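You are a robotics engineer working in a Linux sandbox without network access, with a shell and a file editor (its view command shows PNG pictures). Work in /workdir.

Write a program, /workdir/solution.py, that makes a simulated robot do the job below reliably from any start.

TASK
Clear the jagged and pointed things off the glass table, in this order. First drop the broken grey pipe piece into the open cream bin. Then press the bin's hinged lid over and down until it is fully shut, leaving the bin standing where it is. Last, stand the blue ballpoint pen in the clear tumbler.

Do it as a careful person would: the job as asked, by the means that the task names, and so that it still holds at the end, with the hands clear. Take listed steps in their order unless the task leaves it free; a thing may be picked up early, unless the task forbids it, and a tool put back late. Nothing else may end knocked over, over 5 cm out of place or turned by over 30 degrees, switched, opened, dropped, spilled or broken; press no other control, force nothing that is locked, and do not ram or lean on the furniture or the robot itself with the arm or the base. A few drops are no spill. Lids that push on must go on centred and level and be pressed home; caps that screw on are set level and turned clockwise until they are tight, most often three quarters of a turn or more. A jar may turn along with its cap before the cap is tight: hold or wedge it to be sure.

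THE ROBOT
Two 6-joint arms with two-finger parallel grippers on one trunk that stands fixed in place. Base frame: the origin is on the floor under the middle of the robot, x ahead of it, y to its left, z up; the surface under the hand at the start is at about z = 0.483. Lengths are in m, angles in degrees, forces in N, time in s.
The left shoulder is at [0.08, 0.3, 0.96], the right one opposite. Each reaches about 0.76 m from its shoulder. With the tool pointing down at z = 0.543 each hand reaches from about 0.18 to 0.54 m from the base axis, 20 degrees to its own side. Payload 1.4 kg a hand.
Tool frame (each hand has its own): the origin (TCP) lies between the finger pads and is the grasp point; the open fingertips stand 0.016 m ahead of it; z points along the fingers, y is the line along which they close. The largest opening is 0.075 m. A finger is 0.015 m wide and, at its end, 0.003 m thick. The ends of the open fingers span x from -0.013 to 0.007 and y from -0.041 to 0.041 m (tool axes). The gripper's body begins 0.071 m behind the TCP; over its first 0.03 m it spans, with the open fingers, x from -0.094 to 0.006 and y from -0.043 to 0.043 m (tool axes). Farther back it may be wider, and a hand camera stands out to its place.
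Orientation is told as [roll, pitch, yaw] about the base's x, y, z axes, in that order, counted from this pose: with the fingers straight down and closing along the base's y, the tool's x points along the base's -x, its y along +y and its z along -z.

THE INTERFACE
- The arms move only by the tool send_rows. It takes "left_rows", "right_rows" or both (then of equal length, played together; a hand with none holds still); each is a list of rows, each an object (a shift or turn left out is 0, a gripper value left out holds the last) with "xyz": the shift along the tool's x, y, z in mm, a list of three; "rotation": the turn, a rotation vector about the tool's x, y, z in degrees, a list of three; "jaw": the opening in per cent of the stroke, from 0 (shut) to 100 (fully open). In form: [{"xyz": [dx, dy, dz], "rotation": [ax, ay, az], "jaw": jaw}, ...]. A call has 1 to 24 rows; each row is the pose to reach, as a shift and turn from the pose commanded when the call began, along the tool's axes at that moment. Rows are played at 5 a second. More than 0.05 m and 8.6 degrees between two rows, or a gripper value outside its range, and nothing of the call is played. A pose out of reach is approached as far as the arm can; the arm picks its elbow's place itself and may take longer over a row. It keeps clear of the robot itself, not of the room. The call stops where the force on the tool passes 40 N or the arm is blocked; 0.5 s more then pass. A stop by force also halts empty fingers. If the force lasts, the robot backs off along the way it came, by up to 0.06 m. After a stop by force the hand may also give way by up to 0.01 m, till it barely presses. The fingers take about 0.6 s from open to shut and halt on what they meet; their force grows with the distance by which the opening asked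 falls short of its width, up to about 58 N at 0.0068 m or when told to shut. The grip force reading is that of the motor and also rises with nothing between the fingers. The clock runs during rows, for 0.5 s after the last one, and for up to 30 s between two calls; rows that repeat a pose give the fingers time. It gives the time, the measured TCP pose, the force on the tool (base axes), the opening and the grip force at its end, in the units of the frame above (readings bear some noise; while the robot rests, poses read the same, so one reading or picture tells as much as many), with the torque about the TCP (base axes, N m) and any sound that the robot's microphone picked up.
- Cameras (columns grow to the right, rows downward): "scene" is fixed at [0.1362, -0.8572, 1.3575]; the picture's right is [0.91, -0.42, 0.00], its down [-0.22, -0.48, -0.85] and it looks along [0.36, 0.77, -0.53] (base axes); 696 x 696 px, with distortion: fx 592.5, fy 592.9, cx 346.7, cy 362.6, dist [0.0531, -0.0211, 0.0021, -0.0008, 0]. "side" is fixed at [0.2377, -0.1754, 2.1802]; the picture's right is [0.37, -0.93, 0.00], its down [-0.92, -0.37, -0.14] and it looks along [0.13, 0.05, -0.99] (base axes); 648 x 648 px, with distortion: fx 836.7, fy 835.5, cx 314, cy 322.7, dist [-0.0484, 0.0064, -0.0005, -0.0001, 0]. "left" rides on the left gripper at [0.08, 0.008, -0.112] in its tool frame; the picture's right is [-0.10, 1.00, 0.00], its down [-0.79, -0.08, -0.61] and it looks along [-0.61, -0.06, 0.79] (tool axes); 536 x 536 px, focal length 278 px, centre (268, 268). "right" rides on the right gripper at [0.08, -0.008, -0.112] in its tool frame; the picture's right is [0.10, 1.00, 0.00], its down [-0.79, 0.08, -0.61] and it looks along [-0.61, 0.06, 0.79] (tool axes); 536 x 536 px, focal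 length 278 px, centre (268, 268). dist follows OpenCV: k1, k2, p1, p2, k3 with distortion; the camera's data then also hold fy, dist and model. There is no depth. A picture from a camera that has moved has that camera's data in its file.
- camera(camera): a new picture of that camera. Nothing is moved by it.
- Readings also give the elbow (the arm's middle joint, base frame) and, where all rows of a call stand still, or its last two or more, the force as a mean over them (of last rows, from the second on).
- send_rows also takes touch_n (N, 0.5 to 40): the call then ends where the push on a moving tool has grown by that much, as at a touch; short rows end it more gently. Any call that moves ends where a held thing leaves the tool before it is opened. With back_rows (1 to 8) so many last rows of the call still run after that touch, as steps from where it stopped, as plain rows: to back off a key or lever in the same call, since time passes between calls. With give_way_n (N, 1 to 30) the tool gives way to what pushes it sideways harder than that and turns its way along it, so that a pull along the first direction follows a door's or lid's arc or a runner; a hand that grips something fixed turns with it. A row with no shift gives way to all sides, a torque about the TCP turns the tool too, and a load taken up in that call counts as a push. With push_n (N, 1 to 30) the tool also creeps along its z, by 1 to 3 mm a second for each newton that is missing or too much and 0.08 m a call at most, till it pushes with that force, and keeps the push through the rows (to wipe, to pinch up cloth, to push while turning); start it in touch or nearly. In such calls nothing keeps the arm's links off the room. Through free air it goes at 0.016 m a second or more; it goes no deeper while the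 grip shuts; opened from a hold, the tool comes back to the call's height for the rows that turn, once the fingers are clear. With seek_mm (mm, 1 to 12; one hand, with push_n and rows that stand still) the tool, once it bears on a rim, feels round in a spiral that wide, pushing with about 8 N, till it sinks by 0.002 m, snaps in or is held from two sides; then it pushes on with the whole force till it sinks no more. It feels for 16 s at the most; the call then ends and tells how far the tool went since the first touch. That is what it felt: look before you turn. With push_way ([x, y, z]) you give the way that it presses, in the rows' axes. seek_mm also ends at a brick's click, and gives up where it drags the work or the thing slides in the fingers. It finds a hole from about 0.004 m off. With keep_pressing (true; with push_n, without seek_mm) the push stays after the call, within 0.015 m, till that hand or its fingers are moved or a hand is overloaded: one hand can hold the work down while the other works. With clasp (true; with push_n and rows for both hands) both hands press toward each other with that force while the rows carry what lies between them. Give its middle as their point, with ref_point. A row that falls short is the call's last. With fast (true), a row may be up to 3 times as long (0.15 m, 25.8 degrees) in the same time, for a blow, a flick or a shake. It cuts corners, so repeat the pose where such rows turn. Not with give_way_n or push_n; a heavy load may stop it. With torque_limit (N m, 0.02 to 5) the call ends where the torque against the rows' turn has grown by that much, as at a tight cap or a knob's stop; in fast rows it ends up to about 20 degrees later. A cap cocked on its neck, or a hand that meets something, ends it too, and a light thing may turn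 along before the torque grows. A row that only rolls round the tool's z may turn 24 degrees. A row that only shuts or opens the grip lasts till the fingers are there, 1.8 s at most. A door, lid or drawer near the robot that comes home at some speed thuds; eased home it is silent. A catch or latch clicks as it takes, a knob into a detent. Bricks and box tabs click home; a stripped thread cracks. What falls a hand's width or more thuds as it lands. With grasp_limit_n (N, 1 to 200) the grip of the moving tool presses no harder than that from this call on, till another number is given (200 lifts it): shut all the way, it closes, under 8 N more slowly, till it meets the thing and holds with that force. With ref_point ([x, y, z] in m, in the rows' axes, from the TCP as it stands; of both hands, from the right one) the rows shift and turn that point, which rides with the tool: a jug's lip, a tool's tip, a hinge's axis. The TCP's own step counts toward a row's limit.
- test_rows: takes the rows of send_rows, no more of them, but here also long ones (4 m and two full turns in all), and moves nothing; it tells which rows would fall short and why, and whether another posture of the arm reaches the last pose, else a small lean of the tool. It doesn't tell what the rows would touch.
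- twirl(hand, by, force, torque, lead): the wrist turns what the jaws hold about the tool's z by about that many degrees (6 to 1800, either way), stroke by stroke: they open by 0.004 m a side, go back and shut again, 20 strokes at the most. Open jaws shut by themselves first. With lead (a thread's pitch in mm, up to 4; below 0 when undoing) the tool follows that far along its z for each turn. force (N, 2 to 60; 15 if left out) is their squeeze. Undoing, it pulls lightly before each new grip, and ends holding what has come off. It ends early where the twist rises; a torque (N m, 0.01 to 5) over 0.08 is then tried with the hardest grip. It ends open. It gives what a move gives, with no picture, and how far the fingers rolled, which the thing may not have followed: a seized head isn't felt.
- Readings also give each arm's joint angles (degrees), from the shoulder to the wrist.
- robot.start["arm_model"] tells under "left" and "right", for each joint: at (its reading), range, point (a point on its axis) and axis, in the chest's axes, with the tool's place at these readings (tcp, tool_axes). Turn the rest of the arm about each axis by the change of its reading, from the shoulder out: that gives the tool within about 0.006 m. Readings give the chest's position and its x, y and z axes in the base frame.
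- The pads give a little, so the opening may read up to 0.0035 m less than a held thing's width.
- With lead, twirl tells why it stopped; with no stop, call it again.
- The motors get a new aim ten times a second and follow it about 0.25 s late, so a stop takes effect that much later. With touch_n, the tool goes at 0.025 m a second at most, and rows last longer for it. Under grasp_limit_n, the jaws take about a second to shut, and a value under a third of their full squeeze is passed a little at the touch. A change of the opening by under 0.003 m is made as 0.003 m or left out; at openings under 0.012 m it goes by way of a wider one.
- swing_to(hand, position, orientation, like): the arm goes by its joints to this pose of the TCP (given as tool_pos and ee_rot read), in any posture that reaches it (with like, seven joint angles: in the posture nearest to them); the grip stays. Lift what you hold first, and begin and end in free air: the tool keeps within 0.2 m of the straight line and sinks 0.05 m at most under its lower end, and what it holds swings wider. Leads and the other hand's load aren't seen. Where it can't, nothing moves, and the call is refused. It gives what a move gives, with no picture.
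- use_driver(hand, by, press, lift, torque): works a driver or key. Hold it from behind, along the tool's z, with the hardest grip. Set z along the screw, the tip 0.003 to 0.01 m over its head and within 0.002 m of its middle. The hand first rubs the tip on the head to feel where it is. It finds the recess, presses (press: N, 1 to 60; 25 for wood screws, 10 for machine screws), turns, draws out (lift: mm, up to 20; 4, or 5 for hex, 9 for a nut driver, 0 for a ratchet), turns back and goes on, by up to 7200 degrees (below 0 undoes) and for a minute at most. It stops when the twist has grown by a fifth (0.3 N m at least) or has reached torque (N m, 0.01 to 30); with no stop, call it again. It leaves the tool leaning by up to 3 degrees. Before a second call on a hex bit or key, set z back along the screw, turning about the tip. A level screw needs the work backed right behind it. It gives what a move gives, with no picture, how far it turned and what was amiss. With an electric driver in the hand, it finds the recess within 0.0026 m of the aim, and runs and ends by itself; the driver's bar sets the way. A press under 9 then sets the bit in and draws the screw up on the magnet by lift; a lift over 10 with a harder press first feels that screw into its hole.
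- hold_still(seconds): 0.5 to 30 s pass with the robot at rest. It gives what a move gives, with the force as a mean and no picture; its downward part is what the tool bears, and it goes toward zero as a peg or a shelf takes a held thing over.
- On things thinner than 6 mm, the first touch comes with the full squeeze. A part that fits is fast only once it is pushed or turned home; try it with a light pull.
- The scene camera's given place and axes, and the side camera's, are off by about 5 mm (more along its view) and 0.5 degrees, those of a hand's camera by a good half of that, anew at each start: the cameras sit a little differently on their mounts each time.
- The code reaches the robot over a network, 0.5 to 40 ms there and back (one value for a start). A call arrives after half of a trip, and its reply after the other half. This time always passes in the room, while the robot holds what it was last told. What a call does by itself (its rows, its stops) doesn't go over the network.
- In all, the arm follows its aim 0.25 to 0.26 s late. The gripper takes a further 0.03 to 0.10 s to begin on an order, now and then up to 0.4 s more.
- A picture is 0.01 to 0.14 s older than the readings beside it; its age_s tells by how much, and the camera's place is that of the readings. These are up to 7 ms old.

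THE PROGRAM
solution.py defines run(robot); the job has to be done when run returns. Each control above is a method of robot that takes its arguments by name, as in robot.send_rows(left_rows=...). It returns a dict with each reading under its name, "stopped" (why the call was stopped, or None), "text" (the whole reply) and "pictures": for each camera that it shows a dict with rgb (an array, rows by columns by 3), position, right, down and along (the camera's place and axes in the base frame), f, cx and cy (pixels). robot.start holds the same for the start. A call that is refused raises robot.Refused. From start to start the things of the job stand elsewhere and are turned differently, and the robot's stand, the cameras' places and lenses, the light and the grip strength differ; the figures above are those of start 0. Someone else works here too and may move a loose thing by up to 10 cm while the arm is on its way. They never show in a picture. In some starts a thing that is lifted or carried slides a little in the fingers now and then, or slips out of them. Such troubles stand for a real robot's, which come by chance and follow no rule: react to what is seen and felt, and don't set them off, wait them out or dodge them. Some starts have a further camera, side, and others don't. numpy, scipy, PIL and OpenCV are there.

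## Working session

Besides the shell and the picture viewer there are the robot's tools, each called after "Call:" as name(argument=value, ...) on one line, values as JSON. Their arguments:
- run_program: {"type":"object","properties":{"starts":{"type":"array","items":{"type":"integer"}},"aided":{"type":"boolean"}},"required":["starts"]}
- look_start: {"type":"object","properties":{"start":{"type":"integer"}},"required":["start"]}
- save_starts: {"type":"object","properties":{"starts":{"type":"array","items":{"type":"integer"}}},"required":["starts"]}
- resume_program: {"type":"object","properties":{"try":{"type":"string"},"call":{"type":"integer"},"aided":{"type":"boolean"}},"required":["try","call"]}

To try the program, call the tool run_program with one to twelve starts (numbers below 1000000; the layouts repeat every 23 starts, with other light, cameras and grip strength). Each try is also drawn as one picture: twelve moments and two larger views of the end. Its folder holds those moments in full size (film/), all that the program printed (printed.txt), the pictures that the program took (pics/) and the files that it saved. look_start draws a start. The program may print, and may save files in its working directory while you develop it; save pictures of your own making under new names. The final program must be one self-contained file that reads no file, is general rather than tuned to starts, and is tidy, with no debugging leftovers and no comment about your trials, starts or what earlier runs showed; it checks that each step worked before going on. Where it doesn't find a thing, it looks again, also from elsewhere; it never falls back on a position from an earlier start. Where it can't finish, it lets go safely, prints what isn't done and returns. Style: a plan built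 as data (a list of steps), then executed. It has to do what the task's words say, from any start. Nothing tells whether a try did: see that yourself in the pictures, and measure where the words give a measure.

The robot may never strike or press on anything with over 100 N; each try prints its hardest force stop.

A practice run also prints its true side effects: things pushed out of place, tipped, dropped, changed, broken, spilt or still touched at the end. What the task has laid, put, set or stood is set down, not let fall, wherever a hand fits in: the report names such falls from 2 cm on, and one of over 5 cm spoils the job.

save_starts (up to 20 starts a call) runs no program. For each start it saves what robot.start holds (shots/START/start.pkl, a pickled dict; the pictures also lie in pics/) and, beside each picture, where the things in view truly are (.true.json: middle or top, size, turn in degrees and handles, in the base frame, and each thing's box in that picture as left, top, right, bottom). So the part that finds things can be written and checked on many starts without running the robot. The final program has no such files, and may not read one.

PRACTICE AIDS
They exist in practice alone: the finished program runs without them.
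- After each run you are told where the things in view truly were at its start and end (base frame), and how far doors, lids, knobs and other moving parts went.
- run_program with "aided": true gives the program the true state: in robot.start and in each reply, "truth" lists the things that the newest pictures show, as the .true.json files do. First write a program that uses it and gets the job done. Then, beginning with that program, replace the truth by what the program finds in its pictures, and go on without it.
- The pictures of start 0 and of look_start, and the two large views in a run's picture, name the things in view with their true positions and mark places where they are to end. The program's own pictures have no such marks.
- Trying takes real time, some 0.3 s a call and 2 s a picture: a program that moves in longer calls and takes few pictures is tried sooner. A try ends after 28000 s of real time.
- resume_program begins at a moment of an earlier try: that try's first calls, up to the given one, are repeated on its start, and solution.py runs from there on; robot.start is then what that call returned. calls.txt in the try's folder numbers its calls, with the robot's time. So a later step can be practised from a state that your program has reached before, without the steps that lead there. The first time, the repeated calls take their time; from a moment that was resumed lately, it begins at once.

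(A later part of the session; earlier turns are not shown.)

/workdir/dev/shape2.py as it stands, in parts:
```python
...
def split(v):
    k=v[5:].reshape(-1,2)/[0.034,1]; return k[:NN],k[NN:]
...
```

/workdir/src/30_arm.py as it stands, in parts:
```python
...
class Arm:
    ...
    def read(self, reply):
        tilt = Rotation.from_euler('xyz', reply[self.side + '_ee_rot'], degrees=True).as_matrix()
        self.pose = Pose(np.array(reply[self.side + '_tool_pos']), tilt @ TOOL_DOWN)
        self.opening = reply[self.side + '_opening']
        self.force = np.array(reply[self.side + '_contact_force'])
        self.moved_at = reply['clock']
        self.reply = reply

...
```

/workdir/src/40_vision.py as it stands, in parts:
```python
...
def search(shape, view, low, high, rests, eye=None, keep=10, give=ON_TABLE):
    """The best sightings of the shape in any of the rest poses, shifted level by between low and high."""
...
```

Call:
run_program(starts=[7,8,12,13,14,18,19,20], aided=true)

```text
start 7: the program ran to its end; ended at 321 s after 144 calls; force stops 0; side effects: none; picture: runs/021_start7/film.png
truly, at the start (base frame, m): broken pipe piece middle [0.313, -0.26, 0.51], turned 143.0 degrees; pedal bin lid middle [0.569, -0.108, 0.957], turned to 94.0 degrees (shut 0.0, open 94.0); ballpoint pen middle [0.432, 0.144, 0.488], turned -169.0 degrees; tumbler top [0.351, -0.002, 0.495], turned 68.0 degrees; mobile phone middle [0.564, 0.383, 0.584], turned 160.0 degrees; pedal bin middle [0.559, -0.255, 0.656], turned -4.0 degrees; pedal middle [0.549, -0.405, 0.522], turned to -0.0 degrees (shut 0.0, open 6.0)
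truly, at the end (base frame, m): broken pipe piece middle [0.538, -0.234, 0.535], turned 22.0 degrees; pedal bin lid middle [0.559, -0.256, 0.846], turned to -0.0 degrees (shut 0.0, open 94.0); ballpoint pen middle [0.358, -0.01, 0.551], turned 132.0 degrees; tumbler top [0.351, -0.002, 0.495], turned 68.0 degrees
truly, parts that move: pedal bin lid turns from 0 (shut) to 94 (open) degrees: 94 at the start, -0 to 94 on the way, -0 at the end; pedal turns from 0 (shut) to 6 (open) degrees: -0 at the start, -0 to -0 on the way, -0 at the end
stand_pen: the left arm stopped: stopped in row 23 (left hand): the held thing left the tool; the commanded pose is now the measured one
take_pen: the pen is not between the fingers
stand_pen: the right arm is held back
The job is done.

start 8: the program ran to its end; ended at 285 s after 119 calls; force stops 0; side effects: none; picture: runs/021_start8/film.png
truly, at the start (base frame, m): broken pipe piece middle [0.287, -0.087, 0.51], turned 135.0 degrees; bin top [0.55, -0.28, 0.507], turned 180.0 degrees; pedal bin lid middle [0.55, -0.428, 0.957], turned to 94.0 degrees (shut 0.0, open 94.0); ballpoint pen middle [0.477, -0.044, 0.488], turned -59.0 degrees; tumbler top [0.331, 0.091, 0.495], turned 134.0 degrees; mobile phone middle [0.564, 0.333, 0.584], turned 160.0 degrees; pedal bin middle [0.55, -0.28, 0.656], turned 180.0 degrees; tumbler middle [0.331, 0.091, 0.529], turned 134.0 degrees; pedal middle [0.55, -0.13, 0.522], turned to -0.0 degrees (shut 0.0, open 6.0)
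truly, at the end (base frame, m): broken pipe piece middle [0.577, -0.327, 0.534], turned 143.0 degrees; bin top [0.55, -0.28, 0.507], turned -180.0 degrees; pedal bin lid middle [0.55, -0.279, 0.846], turned to -0.0 degrees (shut 0.0, open 94.0); ballpoint pen middle [0.329, 0.101, 0.551], turned -72.0 degrees; tumbler top [0.331, 0.091, 0.495], turned 134.0 degrees; plastic bag middle [0.184, 0.47, 0.412]
truly, parts that move: pedal bin lid turns from 0 (shut) to 94 (open) degrees: 94 at the start, -0 to 94 on the way, -0 at the end; pedal turns from 0 (shut) to 6 (open) degrees: -0 at the start, -0 to -0 on the way, -0 at the end; phone side key slides from 0 (shut) to 1 (open) mm: -0 at the start, -0 to -0 on the way, -0 at the end
take_pipe: the pipe piece is no longer where it was seen
drop_pipe: the right arm stopped: stopped in row 10 (right hand): the held thing left the tool; the commanded pose is now the measured one
The job is done.

start 12: the program did not end by itself; ended at 132 s after 67 calls; force stops 0; side effects: pen is still touched; picture: runs/021_start12/film.png
truly, at the start (base frame, m): broken pipe piece middle [0.343, -0.161, 0.51], turned 12.0 degrees; bin top [0.546, -0.313, 0.507], turned 5.0 degrees; pedal bin lid middle [0.533, -0.166, 0.957], turned to 94.0 degrees (shut 0.0, open 94.0); ballpoint pen middle [0.474, 0.017, 0.488], turned -111.0 degrees; tumbler top [0.259, 0.018, 0.495], turned 0.0 degrees; mobile phone middle [0.564, 0.333, 0.584], turned 160.0 degrees; pedal bin middle [0.546, -0.313, 0.656], turned 5.0 degrees; pedal middle [0.559, -0.462, 0.522], turned to -0.0 degrees (shut 0.0, open 6.0)
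truly, at the end (base frame, m): broken pipe piece middle [0.603, -0.304, 0.535], turned -154.0 degrees; bin top [0.546, -0.313, 0.507], turned 5.0 degrees; pedal bin lid middle [0.546, -0.314, 0.846], turned to -0.0 degrees (shut 0.0, open 94.0); ballpoint pen middle [0.473, 0.015, 0.548], turned -111.0 degrees; tumbler top [0.259, 0.018, 0.495], turned 0.0 degrees; note sheet middle [0.606, 0.005, 0.484], its own corners [[0.692, 0.089, 0.483], [0.556, 0.115, 0.484], [0.519, -0.078, 0.484], [0.655, -0.104, 0.483]], 100% lying open; note sheet middle [0.607, 0.005, 0.483], its own corners [[0.695, 0.087, 0.483], [0.56, 0.116, 0.483], [0.519, -0.076, 0.483], [0.654, -0.105, 0.483]], 100% lying open; tumbler middle [0.259, 0.018, 0.529], turned 0.0 degrees; mobile phone middle [0.564, 0.333, 0.584], turned 160.0 degrees; yarn ball middle [0.757, -0.082, 0.514], turned 177.0 degrees; yarn ball middle [0.793, -0.034, 0.524], turned 177.0 degrees; yarn offcut middle [0.769, -0.157, 0.528]; yarn ball middle [0.758, -0.181, 0.512], turned 177.0 degrees; crochet band middle [0.843, -0.081, 0.562], its own corners [[0.914, -0.104, 0.555], [0.786, -0.027, 0.565], [0.759, -0.081, 0.544], [0.889, -0.142, 0.551]], 100% lying open; yarn ball middle [0.805, -0.136, 0.511], turned 177.0 degrees; pedal bin middle [0.546, -0.313, 0.656], turned 5.0 degrees
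truly, parts that move: pedal bin lid turns from 0 (shut) to 94 (open) degrees: 94 at the start, -0 to 94 on the way, -0 at the end; pedal turns from 0 (shut) to 6 (open) degrees: -0 at the start, -0 to -0 on the way, -0 at the end

start 13: the program ran to its end; ended at 230 s after 98 calls; force stops 0; side effects: none; picture: runs/021_start13/film.png
truly, at the start (base frame, m): broken pipe piece middle [0.277, -0.24, 0.51], turned 171.0 degrees; pedal bin lid middle [0.528, -0.378, 0.957], turned to 94.0 degrees (shut 0.0, open 94.0); ballpoint pen middle [0.372, 0.012, 0.488], turned -124.0 degrees; tumbler top [0.258, 0.014, 0.495], turned -161.0 degrees; mobile phone middle [0.564, 0.383, 0.584], turned 160.0 degrees; pedal bin middle [0.557, -0.233, 0.656], turned 169.0 degrees
truly, at the end (base frame, m): broken pipe piece middle [0.531, -0.221, 0.534], turned -168.0 degrees; pedal bin lid middle [0.557, -0.232, 0.846], turned to -0.0 degrees (shut 0.0, open 94.0); ballpoint pen middle [0.253, 0.003, 0.551], turned 84.0 degrees; tumbler top [0.258, 0.014, 0.495], turned -161.0 degrees; plastic bag middle [0.184, 0.52, 0.412]
truly, parts that move: pedal bin lid turns from 0 (shut) to 94 (open) degrees: 94 at the start, -0 to 94 on the way, -0 at the end; pedal turns from 0 (shut) to 6 (open) degrees: -0 at the start, -0 to -0 on the way, -0 at the end
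take_pipe: the pipe piece is no longer where it was seen
The job is done.

start 14: the program ran to its end; ended at 203 s after 97 calls; force stops 0; side effects: none; picture: runs/021_start14/film.png
truly, at the start (base frame, m): broken pipe piece middle [0.307, -0.213, 0.51], turned 96.0 degrees; pedal bin lid middle [0.55, -0.378, 0.957], turned to 94.0 degrees (shut 0.0, open 94.0); ballpoint pen middle [0.418, 0.056, 0.488], turned -131.0 degrees; tumbler top [0.253, 0.053, 0.495], turned 175.0 degrees; mobile phone middle [0.564, 0.383, 0.584], turned 160.0 degrees; pedal bin middle [0.55, -0.23, 0.656], turned 180.0 degrees
truly, at the end (base frame, m): broken pipe piece middle [0.56, -0.277, 0.535], turned -87.0 degrees; pedal bin lid middle [0.55, -0.229, 0.846], turned to -0.0 degrees (shut 0.0, open 94.0); ballpoint pen middle [0.248, 0.043, 0.552], turned 86.0 degrees; tumbler top [0.253, 0.053, 0.495], turned 175.0 degrees; mobile phone middle [0.564, 0.383, 0.584], turned 160.0 degrees; plastic bag middle [0.184, 0.52, 0.412]
truly, parts that move: pedal bin lid turns from 0 (shut) to 94 (open) degrees: 94 at the start, -0 to 94 on the way, -0 at the end; pedal turns from 0 (shut) to 6 (open) degrees: -0 at the start, -0 to -0 on the way, -0 at the end
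take_pen: the pen is no longer where it was seen
The job is done.

start 18: the program ran to its end; ended at 261 s after 125 calls; force stops 0; side effects: none; picture: runs/021_start18/film.png
truly, at the start (base frame, m): broken pipe piece middle [0.298, -0.166, 0.51], turned 90.0 degrees; pedal bin lid middle [0.55, -0.428, 0.957], turned to 94.0 degrees (shut 0.0, open 94.0); ballpoint pen middle [0.346, 0.029, 0.488], turned 12.0 degrees; tumbler top [0.33, -0.062, 0.495], turned -103.0 degrees; mobile phone middle [0.564, 0.333, 0.584], turned 160.0 degrees; pedal bin middle [0.55, -0.28, 0.656], turned 180.0 degrees; pedal middle [0.55, -0.13, 0.522], turned to -0.0 degrees (shut 0.0, open 6.0); tumbler middle [0.33, -0.062, 0.529], turned -103.0 degrees
truly, at the end (base frame, m): broken pipe piece middle [0.517, -0.294, 0.535], turned -17.0 degrees; pedal bin lid middle [0.55, -0.279, 0.846], turned to -0.0 degrees (shut 0.0, open 94.0); ballpoint pen middle [0.34, -0.085, 0.56], turned -68.0 degrees; tumbler top [0.33, -0.062, 0.495], turned -103.0 degrees
truly, parts that move: pedal bin lid turns from 0 (shut) to 94 (open) degrees: 94 at the start, -0 to 94 on the way, -0 at the end; pedal turns from 0 (shut) to 6 (open) degrees: -0 at the start, -0 to -0 on the way, -0 at the end
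take_pen: the left arm is held back
take_pen: the left arm is held back
The job is done.

start 19: the program ran to its end; ended at 204 s after 87 calls; force stops 0; side effects: none; picture: runs/021_start19/film.png
truly, at the start (base frame, m): broken pipe piece middle [0.29, -0.213, 0.51], turned -172.0 degrees; bin top [0.567, -0.285, 0.507], turned -3.0 degrees; pedal bin lid middle [0.575, -0.137, 0.957], turned to 94.0 degrees (shut 0.0, open 94.0); ballpoint pen middle [0.401, -0.051, 0.488], turned 147.0 degrees; tumbler top [0.223, -0.012, 0.495], turned -11.0 degrees; mobile phone middle [0.564, 0.333, 0.584], turned 160.0 degrees; pedal bin middle [0.567, -0.285, 0.656], turned -3.0 degrees; pedal middle [0.559, -0.435, 0.522], turned to -0.0 degrees (shut 0.0, open 6.0)
truly, at the end (base frame, m): broken pipe piece middle [0.498, -0.315, 0.535], turned 3.0 degrees; bin top [0.567, -0.285, 0.507], turned -3.0 degrees; pedal bin lid middle [0.567, -0.286, 0.846], turned to -0.0 degrees (shut 0.0, open 94.0); ballpoint pen middle [0.225, -0.001, 0.551], turned -98.0 degrees; tumbler top [0.223, -0.012, 0.495], turned -11.0 degrees
truly, parts that move: pedal bin lid turns from 0 (shut) to 94 (open) degrees: 94 at the start, -0 to 94 on the way, -0 at the end; pedal turns from 0 (shut) to 6 (open) degrees: -0 at the start, -0 to -0 on the way, -0 at the end
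The job is done.

start 20: the program ran to its end; ended at 181 s after 87 calls; force stops 0; side effects: none; picture: runs/021_start20/film.png
truly, at the start (base frame, m): broken pipe piece middle [0.288, -0.144, 0.51], turned 72.0 degrees; pedal bin lid middle [0.567, -0.333, 0.957], turned to 94.0 degrees (shut 0.0, open 94.0); ballpoint pen middle [0.439, -0.016, 0.488], turned -7.0 degrees; tumbler top [0.246, 0.096, 0.495], turned 69.0 degrees; mobile phone middle [0.564, 0.383, 0.584], turned 160.0 degrees; pedal bin middle [0.571, -0.185, 0.656], turned 179.0 degrees
truly, at the end (base frame, m): broken pipe piece middle [0.631, -0.214, 0.534], turned -177.0 degrees; pedal bin lid middle [0.571, -0.184, 0.846], turned to -0.0 degrees (shut 0.0, open 94.0); ballpoint pen middle [0.24, 0.087, 0.552], turned 41.0 degrees; tumbler top [0.246, 0.096, 0.495], turned 69.0 degrees
truly, parts that move: pedal bin lid turns from 0 (shut) to 94 (open) degrees: 94 at the start, -0 to 94 on the way, -0 at the end; pedal turns from 0 (shut) to 6 (open) degrees: -0 at the start, -0 to -0 on the way, -0 at the end
The job is done.
```

```bash
cd /workdir; ls runs/021_start12; cat runs/021_start12/printed.txt | tail; tail -4 runs/021_start12/calls.txt | cut -c1-200; tail -12 runs/021_start12/log.txt | cut -c1-200; free -m; dmesg 2>/dev/null | tail -3
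```

```text
calls.txt
film
film.png
fit01.jpg
fit02.jpg
fit03.jpg
fit04.jpg
fit05.jpg
fit06.jpg
log.txt
pics
printed.txt
solution.py
64 130.6 s send_rows
65 130.6 s camera
66 130.6 s camera
67 132.4 s send_rows
posts 0.0463 0.0366 [-0.255  0.871 -0.419] [ 0.207  0.772 -0.602] 29.325
  side 0 0.0648 -1
posts 0.034 0.0364 [ 0.228  0.768 -0.599] [-0.238  0.875 -0.421] 29.6051
  side 40 0.0492 0.034
posts 0.0544 0.0354 [-0.263  0.87  -0.417] [ 0.242  0.965 -0.101] 35.1209
  side -40 0.0494 0.0354
posts 0.034 0.0364 [ 0.228  0.768 -0.599] [-0.238  0.875 -0.421] 29.6051
  side 80 0.0295 0.034
posts 0.0544 0.0354 [-0.263  0.87  -0.417] [ 0.242  0.965 -0.101] 35.1209
  side -80 0.0294 0.0354
posts 0.034 0.0364 [ 0.228  0.768 -0.599] [-0.238  0.875 -0.421] 29.6051
  side 130 0.0046 0.034
               total        used        free      shared  buff/cache   available
Mem:            3984         304        3722          13         164        3680
Swap:              0           0           0
```

```bash
cd /workdir && sed -n '/===== take_pen/,$p' runs/021_start18/log.txt | cut -c1-190 | sed -e "s/None (\[\], / (/" | head -64
```

```text
===== take_pen
find tumbler [ 0.342 -0.049  0.483] ERR [ 11.  13. -12.] yaw 0/-103 tilt None
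find pen [0.356 0.041 0.488] ERR [10. 12. -0.] yaw 12/12 tilt 7
best 0.105 no hand can get at the pen
grasp left [0.042 0.001 0.013] 0.03 [-0.119 -0.113 -0.987] [[-29.122 101.69   31.946  49.192  -8.995 -40.311]]
play left 2 p [0.217 0.487 0.863] err [-0.5 -0.9 -2. ] [-0.2  0.1 -0.1] F [1.8 1.  0. ] o 0.0302  (110.1)
play left 24 p [0.428 0.092 0.621] err [2.1 2.7 1.9] [ 0.4 -0.3  0.2] F [-7.4  3.6  4.9] o 0.0302  (115.4)
play left 2 p [0.413 0.063 0.603] err [3.6 1.4 3.6] [ 0.3 -0.5  0.2] F [-2.2  2.5  3.4] o 0.0302  (116.3)
close pen [0.64  0.438 0.424 0.353]
  moved [ -0.166 -14.186   0.   ] bias [ 6.472 15.757  1.085] [ 0.79  -3.225 -0.116] ERR [10. -2. -0.] yaw 8/12 tilt 7
play left 4 p [0.401 0.038 0.568] err [4.8 1.1 3.3] [-0.2 -1.   0.8] F [-7.9  4.4  4.7] o 0.0302  (117.9)
reach [ 1.2 -0.3 -0.3] [-0.4 -0.4  0.5]
close pen [0.721 0.441 0.345 0.283]
  moved [  0.266 -14.218   0.   ] bias [ 8.25  16.778  1.418] [ 1.054 -4.067 -0.057] ERR [11. -2. -0.] yaw 8/12 tilt 7
play left 3 p [0.396 0.033 0.539] err [ 5.9 -1.   3.7] [ 0.  -0.8  0.2] F [-6.6  4.7  6.6] o 0.0302  (119.4)
reach [ 1.1 -2.1  0.3] [ 0.2  0.2 -0.6]
close pen [0.721 0.446 0.381 0.329]
  moved [  1.503 -15.193   0.   ] bias [ 9.065 17.812  2.208] [ 1.104 -5.065 -0.024] ERR [12. -3. -0.] yaw 8/12 tilt 7
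play left 3 p [0.387 0.034 0.512] err [2.5 1.4 3. ] [ 0.2 -0.6 -0. ] F [-7.4  5.7  5.9] o 0.0302  (120.8)
play left 1 p [0.394 0.03  0.514] err [ 6.5 -0.3  4.5] [-0.2 -1.1 -0.2] F [-2.8  1.8  4.9] o 0.0302  (121.8)
play left 1 p [0.378 0.039 0.502] err [-6.9  7.3 -6.7] [0.9 0.8 0. ] F [ 5.8 -2.4 -6.1] o 0.0302  (122.6)
TROUBLE take_pen the left arm is held back
===== recover
play left 9 p [0.412 0.054 0.6  ] err [ 2.6 -8.1  0.4] [-0.1  0.8 -0.3] F [ 7.  -4.7 -5.7] o 0.0302  (124.9)
play left 24 p [0.261 0.485 0.864] err [6.8 2.  5.6] [-0.1 -0.2 -0.2] F [ 1.3  0.1 -0.2] o 0.0302  (130.2)
play left 2 p [0.224 0.489 0.871] err [6.3 1.4 5.5] [-0.3 -0.  -0. ] F [ 2.2  1.4 -0.9] o 0.0302  (131.2)
===== pen_is_in_tumbler
===== take_pen
find tumbler [ 0.341 -0.049  0.483] ERR [ 11.  13. -12.] yaw -0/-103 tilt None
find pen [0.356 0.041 0.488] ERR [11. 12. -0.] yaw 13/13 tilt 7
best 0.1053 no hand can get at the pen
grasp left [0.042 0.001 0.013] 0.03 [-0.117 -0.114 -0.987] [[-28.946 101.278  32.942  48.515  -9.023 -40.901]]
play left 2 p [0.224 0.489 0.871] err [-0.2 -0.1  0. ] [-0.3 -0.   0.1] F [ 3.1  0.8 -0.5] o 0.0302  (137.6)
play left 24 p [0.423 0.088 0.622] err [-1.2  0.1  4.3] [ 0.5 -0.3  0.2] F [-5.3  3.2  3.6] o 0.0302  (143.0)
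play left 2 p [0.409 0.063 0.604] err [ 0.1 -0.   5. ] [ 0.2 -0.5  0.3] F [-3.4  1.5  2.5] o 0.0302  (143.9)
close pen [0.684 0.445 0.419 0.367]
  moved [ -1.74  -15.022   0.   ] bias [ 7.122 16.479  1.695] [ 0.763 -2.905 -0.148] ERR [ 9. -3. -0.] yaw 8/13 tilt 7
play left 4 p [0.402 0.038 0.567] err [ 2.3 -1.2  3.6] [-0.1 -0.7  0.5] F [-8.6  5.3  7.8] o 0.0302  (145.6)
reach [ 2.2 -1.1 -1.4] [-0.3 -0.2  0.2]
close pen [0.712 0.712 0.411 0.386]
  moved [  0.735 -14.289   0.   ] bias [ 8.583 16.89   2.035] [ 1.106 -4.226 -0.081] ERR [11. -2. -0.] yaw 8/13 tilt 7
play left 3 p [0.395 0.036 0.538] err [ 3.  -0.9  4.2] [ 0.  -1.   0.3] F [-4.4  2.9  3.3] o 0.0302  (147.1)
reach [0.7 0.2 0.6] [ 0.1 -0.3 -0.2]
close pen [0.723 0.451 0.402 0.313]
  moved [  0.876 -14.715   0.   ] bias [10.222 17.649  3.233] [ 1.164 -5.281 -0.012] ERR [11. -2. -0.] yaw 8/13 tilt 7
play left 3 p [0.393 0.031 0.512] err [ 6.6 -2.6  4.1] [-0.5 -1.5  0.1] F [-1.9  1.8  2.6] o 0.0302  (148.5)
play left 1 p [0.376 0.041 0.503] err [-14.6   8.6  -8.9] [0.8 1.  0.1] F [ 3.7 -1.5 -5.8] o 0.0302  (149.4)
TROUBLE take_pen the left arm is held back
===== recover
play left 9 p [0.41  0.057 0.6  ] err [ 0.9 -6.1  0.5] [ 0.2  0.8 -0.5] F [ 8.9 -3.6 -6.4] o 0.0302  (151.7)
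play left 24 p [0.262 0.475 0.863] err [ 8.3 -8.   5.7] [-0.1 -0.  -0.2] F [ 4.8  3.8 -0.8] o 0.0302  (157.3)
play left 2 p [0.226 0.481 0.869] err [ 8.3 -7.1  4.2] [-0.3 -0.2 -0.3] F [3.3 3.  1.6] o 0.0302  (158.2)
===== pen_is_in_tumbler
===== take_pen
find tumbler [ 0.34  -0.05   0.483] ERR [ 10.  12. -12.] yaw 0/-103 tilt None
find pen [0.355 0.042 0.488] ERR [10. 11. -0.] yaw 14/14 tilt 7
best 0.1061 no hand can get at the pen
grasp left [0.042 0.001 0.013] 0.03 [-0.114 -0.117 -0.987] [[-28.693 100.134  35.748  46.672  -9.076 -42.056]]
play left 2 p [0.225 0.481 0.87 ] err [-0.6  0.2  0.1] [-0.3 -0.1 -0.3] F [ 2.4  1.5 -0.9] o 0.0302  (165.1)
play left 24 p [0.41  0.076 0.611] err [-2.   2.2  5.8] [ 0.1 -0.3 -0.1] F [-3.6  1.9  2.2] o 0.0302  (170.5)
play left 1 p [0.406 0.069 0.604] err [-0.7  3.8  4.8] [ 0.2 -0.4 -0. ] F [-1.8  1.8  2.9] o 0.0302  (171.2)
close pen [0.662 0.392 0.379 0.362]
  moved [ -0.852 -14.581   0.   ] bias [ 6.765 16.113  1.874] [ 0.761 -3.052 -0.044] ERR [ 9. -3. -0.] yaw 10/14 tilt 7
play left 4 p [0.401 0.04  0.567] err [2.7 1.3 4.2] [ 0.2 -0.5  0.3] F [-8.7  4.3  6.2] o 0.0302  (172.8)
```

```bash
cd /workdir && python - <<'E'
import glob,re,numpy as np
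def vec(l,k): return np.array(re.search(k+r' \[([^]]*)\]',l).group(1).split(),float)
for d in sorted(glob.glob('runs/019*')+glob.glob('runs/02[01]*')):
    L=open(d+'/log.txt').read().split('\n'); el=None; plays=[]
    for i,l in enumerate(L):
        if l.startswith('grasp'): el=vec(l.replace('[[','Q ['),'Q')[2]
        if l.startswith('play'):
            plays.append(l)
            if ' o 0.0' in l and len(plays)>2 and plays[-2].split()[2]=='8' and 'o 0.02' in plays[-2][:140] or (len(plays)>2 and plays[-2].split()[2]=='8' and 'o 0.019' in plays[-2][:140]):
                if l.split()[2]!='2': continue
                a,b,c=plays[-3:]
                print(d[5:].ljust(12),'elbow %3.0f'%el,'press',(1000*(vec(b,' p')-vec(a,' p'))).round(),'dF',(vec(b,' F')-vec(a,' F')).round(),'grip',(1000*(vec(c,' p')-vec(b,' p'))).round(),'o',re.search(r' o (\S+)',c).group(1))
E
```

```text
019_start10  elbow  77 press [ 0.  0. -1.] dF [-1. -1.  4.] grip [-9. -9.  2.] o 0.0199
019_start10  elbow  77 press [-2. -4. -9.] dF [-5. -2.  4.] grip [ 1. -2.  0.] o 0.0092
019_start11  elbow  81 press [  0.   0. -12.] dF [-2.  2.  6.] grip [-11.   5.   2.] o 0.0195
019_start11  elbow  81 press [-2.  1. -9.] dF [-4.  1.  8.] grip [ 4. -1.  0.] o 0.0072
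019_start15  elbow  84 press [ -3.   1. -10.] dF [-2.  2.  6.] grip [3. 0. 0.] o 0.0113
019_start16  elbow  41 press [  0.   0. -12.] dF [-2.  3.  5.] grip [-1.  0.  0.] o 0.0113
019_start17  elbow  48 press [  1.  -1. -12.] dF [-3.  1.  6.] grip [-1.  0.  0.] o 0.0123
019_start17  elbow  51 press [  0.   0. -11.] dF [-1. -3.  4.] grip [0. 1. 0.] o 0.0123
019_start19  elbow  44 press [ 0.  1. -7.] dF [-1.  1.  4.] grip [2. 0. 0.] o 0.0076
019_start19  elbow  53 press [  0.   0. -11.] dF [-1. -1.  4.] grip [3. 3. 1.] o 0.0086
019_start9   elbow  60 press [-1.  1. -2.] dF [-3.  2.  6.] grip [ 6. -3. -1.] o 0.0113
020_start0   elbow  33 press [ -1.   0. -14.] dF [-2.  0.  4.] grip [ 2. -1.  0.] o 0.0113
020_start1   elbow  51 press [ 2.  0. -5.] dF [ 4. -1.  3.] grip [ 0. -1.  0.] o 0.0112
020_start2   elbow  34 press [  0.   0. -13.] dF [-3.  2.  4.] grip [0. 0. 0.] o 0.0112
020_start3   elbow  35 press [  2.  -1. -13.] dF [-6.  1.  8.] grip [-2.  1.  0.] o 0.0071
020_start4   elbow  50 press [  2.   1. -12.] dF [-2. -1.  4.] grip [-2. -1.  0.] o 0.0072
020_start5   elbow  43 press [ 1.  0. -7.] dF [-0.  1.  4.] grip [ 4. -3. -1.] o 0.0114
020_start6   elbow  43 press [ 0.  1. -4.] dF [-6. -4. 10.] grip [11.  8.  7.] o 0.0
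020_start6   elbow  89 press [ -2.  -2. -10.] dF [-1. -0.  4.] grip [-7. -8.  4.] o 0.0199
020_start6   elbow  89 press [-1. -2. -7.] dF [-3. -1.  8.] grip [2. 2. 0.] o 0.007
021_start12  elbow  35 press [-1.  1. -8.] dF [-7.  3.  9.] grip [ 0.  0. -1.] o 0.0118
021_start13  elbow  45 press [  3.  -1. -14.] dF [-5.  4.  6.] grip [ 1. -1.  0.] o 0.0115
021_start14  elbow  35 press [ 0.  0. -6.] dF [-1.  0.  4.] grip [ 2. -1. -1.] o 0.0118
021_start18  elbow  36 press [-14.   8. -15.] dF [-1.  3. -2.] grip [10. -5.  5.] o 0.0072
021_start19  elbow  33 press [  0.   0. -12.] dF [-6. -4.  7.] grip [1. 1. 0.] o 0.0115
021_start20  elbow  64 press [ 0.  1. -7.] dF [-2.  2.  6.] grip [1. 0. 0.] o 0.0111
021_start7   elbow  30 press [ 1. -1. -3.] dF [-1.  1.  5.] grip [ 1. -2.  0.] o 0.0081
021_start7   elbow  22 press [-4. -2. -5.] dF [ 0.  0. -1.] grip [6. 3. 5.] o 0.0
021_start7   elbow  98 press [-1.  0. -4.] dF [-4. -1.  8.] grip [-1.  0. -2.] o 0.0111
021_start8   elbow  40 press [ 1.  1. -4.] dF [-3. -1.  6.] grip [ 1.  1. -1.] o 0.0112
```

```bash
cd /workdir && rm -f dev/m?.jpg; grep -n camera runs/020_start6/calls.txt | sed -n 10,20p | tr '\n' ';'; echo; sed -n '/held thing left/,$p' runs/021_start7/log.txt | cut -c1-170 | sed -e "s/None (\[\], / (/" | grep -v "^posts\|^  side" | sed -n '37,50p;68,120p'; ls runs/020_start6/pics/*right.png runs/021_start7/pics/*right.png | tr '\n' ' '
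```

```text
23:23 42.7 s camera;26:26 53.1 s camera;27:27 53.9 s camera;34:34 74.0 s camera;42:42 94.2 s camera;43:43 94.4 s camera;48:48 112.9 s camera;51:51 115.2 s camera;53:53 116.5 s camera;58:58 122.0 s camera;66:66 139.5 s camera;
play right 3 p [ 0.436 -0.097  0.518] err [-2.6  0.7  0.6] [ 0.7 -0.2 -0.1] F [-2.9 -2.2  3. ] o 0.0302  (199.6)
reach [-0.2  0.  -0.4] [0.1 0.  0.1]
play right 2 p [ 0.436 -0.097  0.516] err [-1.6  2.8  7.7] [ 0.9 -0.3 -0. ] F [-2.4 -0.4  2.6] o 0.0302 None (['right hand out of reach, approached as far as the arm can:
play right 2 p [ 0.434 -0.099  0.513] err [-2.8 -1.8 -3.2] [-0.3  0.3 -0. ] F [ 0.2  1.2 -0.1] o 0.0203  (201.7)
play right 8 p [ 0.43  -0.101  0.508] err [-6.5 -4.4 -8.2] [-0.4  0.6  0. ] F [ 0.3  1.4 -1. ] o 0.0203 None (['right hand out of reach, approached as far as the arm can:
beyond [-0.153 -3.368  0.   ]
snap right [('broken', [0.538, -0.234, 0.535], 22.0, 0), ('ballpo', [0.431, -0.142, 0.487], 79.0, 155)]
play right 2 p [ 0.436 -0.098  0.513] err [5.7 3.1 5.3] [ 0.4 -0.7  0. ] F [-0.2  1.   0.1] o 0.0  (203.8)
TROUBLE take_pen the pen is not between the fingers
===== recover
play right 2 p [ 0.434 -0.099  0.511] err [-1.5 -1.1 -2.4] [ 0.2 -0.6  0. ] F [ 0.6  1.5 -0.4] o 0.04  (205.0)
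play right 10 p [ 0.415 -0.072  0.605] err [ -3.3  -6.5 -10.5] [-0.7  0.1 -0.1] F [ 4.8  3.4 -4.2] o 0.04  (207.5)
play right 2 p [ 0.416 -0.07   0.613] err [-3.1 -3.9 -2.8] [-0.9  0.6 -0.2] F [ 0.1  0.6 -1.8] o 0.04  (208.4)
play right 24 p [ 0.63  -0.149  0.928] err [1.4 4.3 0.5] [-0.4  0.1  0.3] F [7.7 2.2 1.5] o 0.04  (214.3)
close pen [0.721 0.521 0.483 0.451]
  moved [ 0.452  9.079 -0.   ] bias [-1.395 -7.624  0.232] [1.628 0.331 0.104] ERR [-3.  3. -0.] yaw 79/80 tilt 7
play right 3 p [ 0.38  -0.193  0.534] err [ 0.9 -0.9  0.4] [ 0.6 -0.9 -0.6] F [-0.7 -1.4  4.1] o 0.03  (249.8)
reach [-0.5  0.  -0.8] [ 0.4 -0.3 -0.9]
close pen [0.752 0.657 0.512 0.467]
  moved [ 1.272  9.323 -0.   ] bias [-1.554 -7.741 -0.533] [ 1.829 -0.011  0.057] ERR [-2.  4. -0.] yaw 79/80 tilt 7
play right 2 p [ 0.391 -0.188  0.514] err [ 2.4 -1.1  1.1] [ 0.5 -0.7 -0.5] F [-1.5 -0.5  3.8] o 0.03  (251.0)
reach [ 1.5 -0.2  0.7] [-0.1  0.1  0.1]
play right 2 p [ 0.395 -0.187  0.506] err [ 2.7 -1.2  1.6] [ 0.5 -0.7 -0.5] F [-1.1 -0.3  3.4] o 0.03  (252.0)
play right 2 p [ 0.395 -0.187  0.506] err [ 2.9 -1.2  1.6] [ 0.5 -0.7 -0.4] F [-0.3 -0.3  2.4] o 0.02  (252.9)
play right 8 p [ 0.394 -0.187  0.502] err [ 2.  -1.8 -3.2] [ 0.3 -0.6 -0.4] F [-4.7 -0.9 10.5] o 0.02  (255.1)
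beyond [-0.431 -0.977  0.   ]
snap right [('broken', [0.538, -0.234, 0.535], 22.0, 0), ('ballpo', [0.411, -0.139, 0.488], 80.0, 7)]
play right 2 p [ 0.393 -0.187  0.5  ] err [ 0.9 -1.2 -4.5] [ 0.1 -0.7 -0.3] F [-2.8 -0.3  8.9] o 0.0111  (256.2)
play right 5 p [ 0.388 -0.191  0.546] err [ -4.8  -3.7 -14.3] [-0.3  0.3 -0. ] F [ 0.  -0.3 -5.1] o 0.0111  (257.8)
play right 2 p [ 0.394 -0.187  0.56 ] err [ 1.1 -0.1 -0.7] [-0.3  0.3  0.1] F [-0.1 -1.7 -7. ] o 0.0111  (258.7)
snap right [('broken', [0.538, -0.234, 0.535], 22.0, 0), ('ballpo', [0.41, -0.139, 0.546], 80.0, 7)]
===== stand_pen
find tumbler None None
play left 2 p [0.22  0.487 0.863] err [ 2.6 -0.2 -2.4] [-0.3 -0.   0.2] F [ 1.1  0.1 -0.3] o 0.0751  (260.2)
best 0.0919 the pen cannot be brought into the tumbler in view of the other hand
insertion [[ 59.167  66.872  68.498  58.384 -43.283 -70.354]
 [ 61.76   91.566  47.784  56.736 -42.615 -66.931]] [-0.343  0.343 -0.875]
play right 23 p [ 0.386 -0.039  0.735] err [4.8 3.2 9. ] [ 1.  -0.4 -0.5] F [-0.6 -0.8  2.2] o 0.0111  (274.9)
play left 22 p [0.429 0.08  0.717] err [1.6 2.8 2. ] [ 0.3 -0.5 -0.4] F [-4.4  0.4  1.5] o 0.0751  (279.8)
close tumbler [ 0.711  0.006  0.001 -0.006]
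  moved [11.413 16.123  0.   ] bias [ -4.254 -12.628 -12.344] [ 1.204 -3.332 -0.025] ERR [  9.   9. -46.] yaw 0/68 tilt 0
play left 24 p [0.451 0.14  0.734] err [-5.1 -0.7 -7.8] [ 0.5  1.1 -0.4] F [-3.7 -1.  -0.9] o 0.0751  (285.5)
play left 11 p [0.434 0.137 0.736] err [2.8 2.6 2.4] [ 0.6 -0.5 -0.1] F [-3.1  0.9  1. ] o 0.0751  (288.3)
close tumbler [0.769 0.742 0.102 0.02 ]
  moved [ 4.85  12.646  0.   ] bias [ -7.384 -12.8    -3.793] [ 0.472 -3.816 -0.433] ERR [  2.   5. -46.] yaw 0/68 tilt 0
  pen [0.536 0.804] [-0.348  0.366 -0.863] ERR [-2. -7. -0.] yaw 133/133 tilt 59
  swing -0.9389 bias [ -0.707 -12.415 -11.734]
best 0.0379 the pen cannot be brought into the tumbler
play right 1 p [ 0.382 -0.033  0.733] err [-1.7 -1.6 -3.2] [ 0.4 -0.1 -0.3] F [-2.4 -5.4  3.4] o 0.0111  (290.0)
reach [-1.7 -1.6 -3.2] [-0.6  0.3  0.3]
close tumbler [0.776 0.761 0.082 0.049]
  moved [ 5.264 13.902  0.   ] bias [ -6.665 -14.409  -6.813] [ 0.359 -2.856 -0.058] ERR [  2.   7. -46.] yaw -0/68 tilt 0
  pen [0.527 0.817] [-0.382  0.314 -0.869] ERR [-1. -7. -1.] yaw 141/136 tilt 60
  swing 0.2235 bias [  0.315 -12.309 -12.335]
best 0.0388 the pen cannot be brought into the tumbler
play right 7 p [ 0.373 -0.021  0.66 ] err [-0.3 -1.6 -2.2] [0.4 0.2 0. ] F [-1.8 -7.8  5.5] o 0.0111  (292.9)
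reach [ 1.4 -0.   1.1] [0.  0.3 0.3]
close tumbler [0.713 0.603 0.023 0.012]
  moved [ 5.736 14.429  0.   ] bias [ -7.135 -15.011  -5.668] [ 0.608 -3.062 -0.072] ERR [  3.   7. -46.] yaw -0/68 tilt 0
  pen [0.539 0.823] [-0.362  0.344 -0.866] ERR [-2. -6.  1.] yaw 136/135 tilt 60
  swing -0.7452 bias [  1.818 -12.505 -10.378]
best 0.0361 the pen cannot be brought into the tumbler
play right 4 p [ 0.368 -0.015  0.616] err [ 1.7 -0.   1. ] [ 0.2 -0.2 -0.1] F [-1.9 -7.5  6.3] o 0.0111  (295.1)
play right 1 p [ 0.368 -0.014  0.616] err [3.2 1.6 3.6] [-0.1 -0.6 -0.2] F [-0.7 -5.   5.3] o 0.0111  (295.9)
play right 1 p [ 0.368 -0.017  0.615] err [5.3 1.  4.9] [-0.4 -2.  -0. ] F [ 2.7  4.4 -0.5] o 0.0111  (296.6)
reach [ 2.5 -0.2  1.9] [-0.3 -1.5  0.2]
play right 2 p [ 0.37  -0.017  0.616] err [6.5 0.5 6.1] [-0.6 -2.3  0.1] F [ 0.   0.9 -0.6] o 0.0351  (298.2)
runs/020_start6/pics/000_right.png runs/020_start6/pics/008_right.png runs/020_start6/pics/010_right.png runs/020_start6/pics/013_right.png runs/020_start6/pics/016_right.png runs/020_start6/pics/020_right.png runs/020_start6/pics/025_right.png runs/020_start6/pics/028_right.png runs/020_start6/pics/063_right.png runs/020_start6/pics/066_right.png runs/020_start6/pics/068_right.png runs/020_start6/pics/074_right.png runs/020_start6/pics/091_right.png runs/020_start6/pics/093_right.png runs/020_start6/pics/096_right.png runs/020_start6/pics/108_right.png runs/020_start6/pics/113_right.png runs/021_start7/pics/000_right.png runs/021_start7/pics/010_right.png runs/021_start7/pics/013_right.png runs/021_start7/pics/015_right.png runs/021_start7/pics/018_right.png runs/021_start7/pics/022_right.png runs/021_start7/pics/031_right.png runs/021_start7/pics/034_right.png runs/021_start7/pics/105_right.png runs/021_start7/pics/107_right.png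 runs/021_start7/pics/109_right.png runs/021_start7/pics/114_right.png runs/021_start7/pics/132_right.png runs/021_start7/pics/134_right.png runs/021_start7/pics/136_right.png runs/021_start7/pics/141_right.png runs/021_start7/pics/145_right.png 
```

```bash
cd /workdir && grep -B4 -A6 "right arm is held back" runs/021_start7/log.txt | cut -c1-200; python - <<'E'
import cv2,numpy as np
ims=[cv2.resize(cv2.imread(f)[130:400,130:400],None,fx=1.9,fy=1.9,interpolation=cv2.INTER_CUBIC) for f in ('runs/020_start6/pics/068_right.png','runs/020_start6/pics/074_right.png','runs/021_start7/pics/114_right.png')]
cv2.imwrite('dev/m1.jpg',np.hstack(ims))
E
```

```text
play right 1 p [ 0.368 -0.017  0.615] err [5.3 1.  4.9] [-0.4 -2.  -0. ] F [ 2.7  4.4 -0.5] o 0.0111 None ([], 296.6)
reach [ 2.5 -0.2  1.9] [-0.3 -1.5  0.2]
play right 2 p [ 0.37  -0.017  0.616] err [6.5 0.5 6.1] [-0.6 -2.3  0.1] F [ 0.   0.9 -0.6] o 0.0351 None ([], 298.2)
play right 9 p [0.333 0.004 0.692] err [ -7.4  -5.  -15.6] [-0.7 -0.1  0.3] F [ 1.4  6.  -4.1] o 0.0351 None ([], 300.5)
TROUBLE stand_pen the right arm is held back
===== recover
play right 7 p [ 0.379 -0.029  0.735] err [-4.3  1.8 -1. ] [-0.3  0.5 -0.1] F [ 1.4  5.2 -4.7] o 0.0351 None ([], 302.5)
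play right 24 p [ 0.487 -0.206  0.933] err [-1.1  4.8  1.5] [-0.3  0.1  0.3] F [7.5 2.8 0.3] o 0.0351 None ([], 308.3)
play right 24 p [ 0.13  -0.547  0.873] err [-3.3  2.4  3.2] [0.1 0.1 0.5] F [ 2.1 -2.4  0.2] o 0.0351 None ([], 313.7)
play right 3 p [ 0.099 -0.538  0.869] err [-3.9  3.1  3.5] [0.4 0.2 0.6] F [ 1.  -3.6 -0.4] o 0.0351 None ([], 314.8)
play left 24 p [0.226 0.487 0.864] err [ 3.4  0.3 -0.4] [-0.4  0.1 -0.7] F [0.4 2.  0. ] o 0.0751 None ([], 320.5)
```

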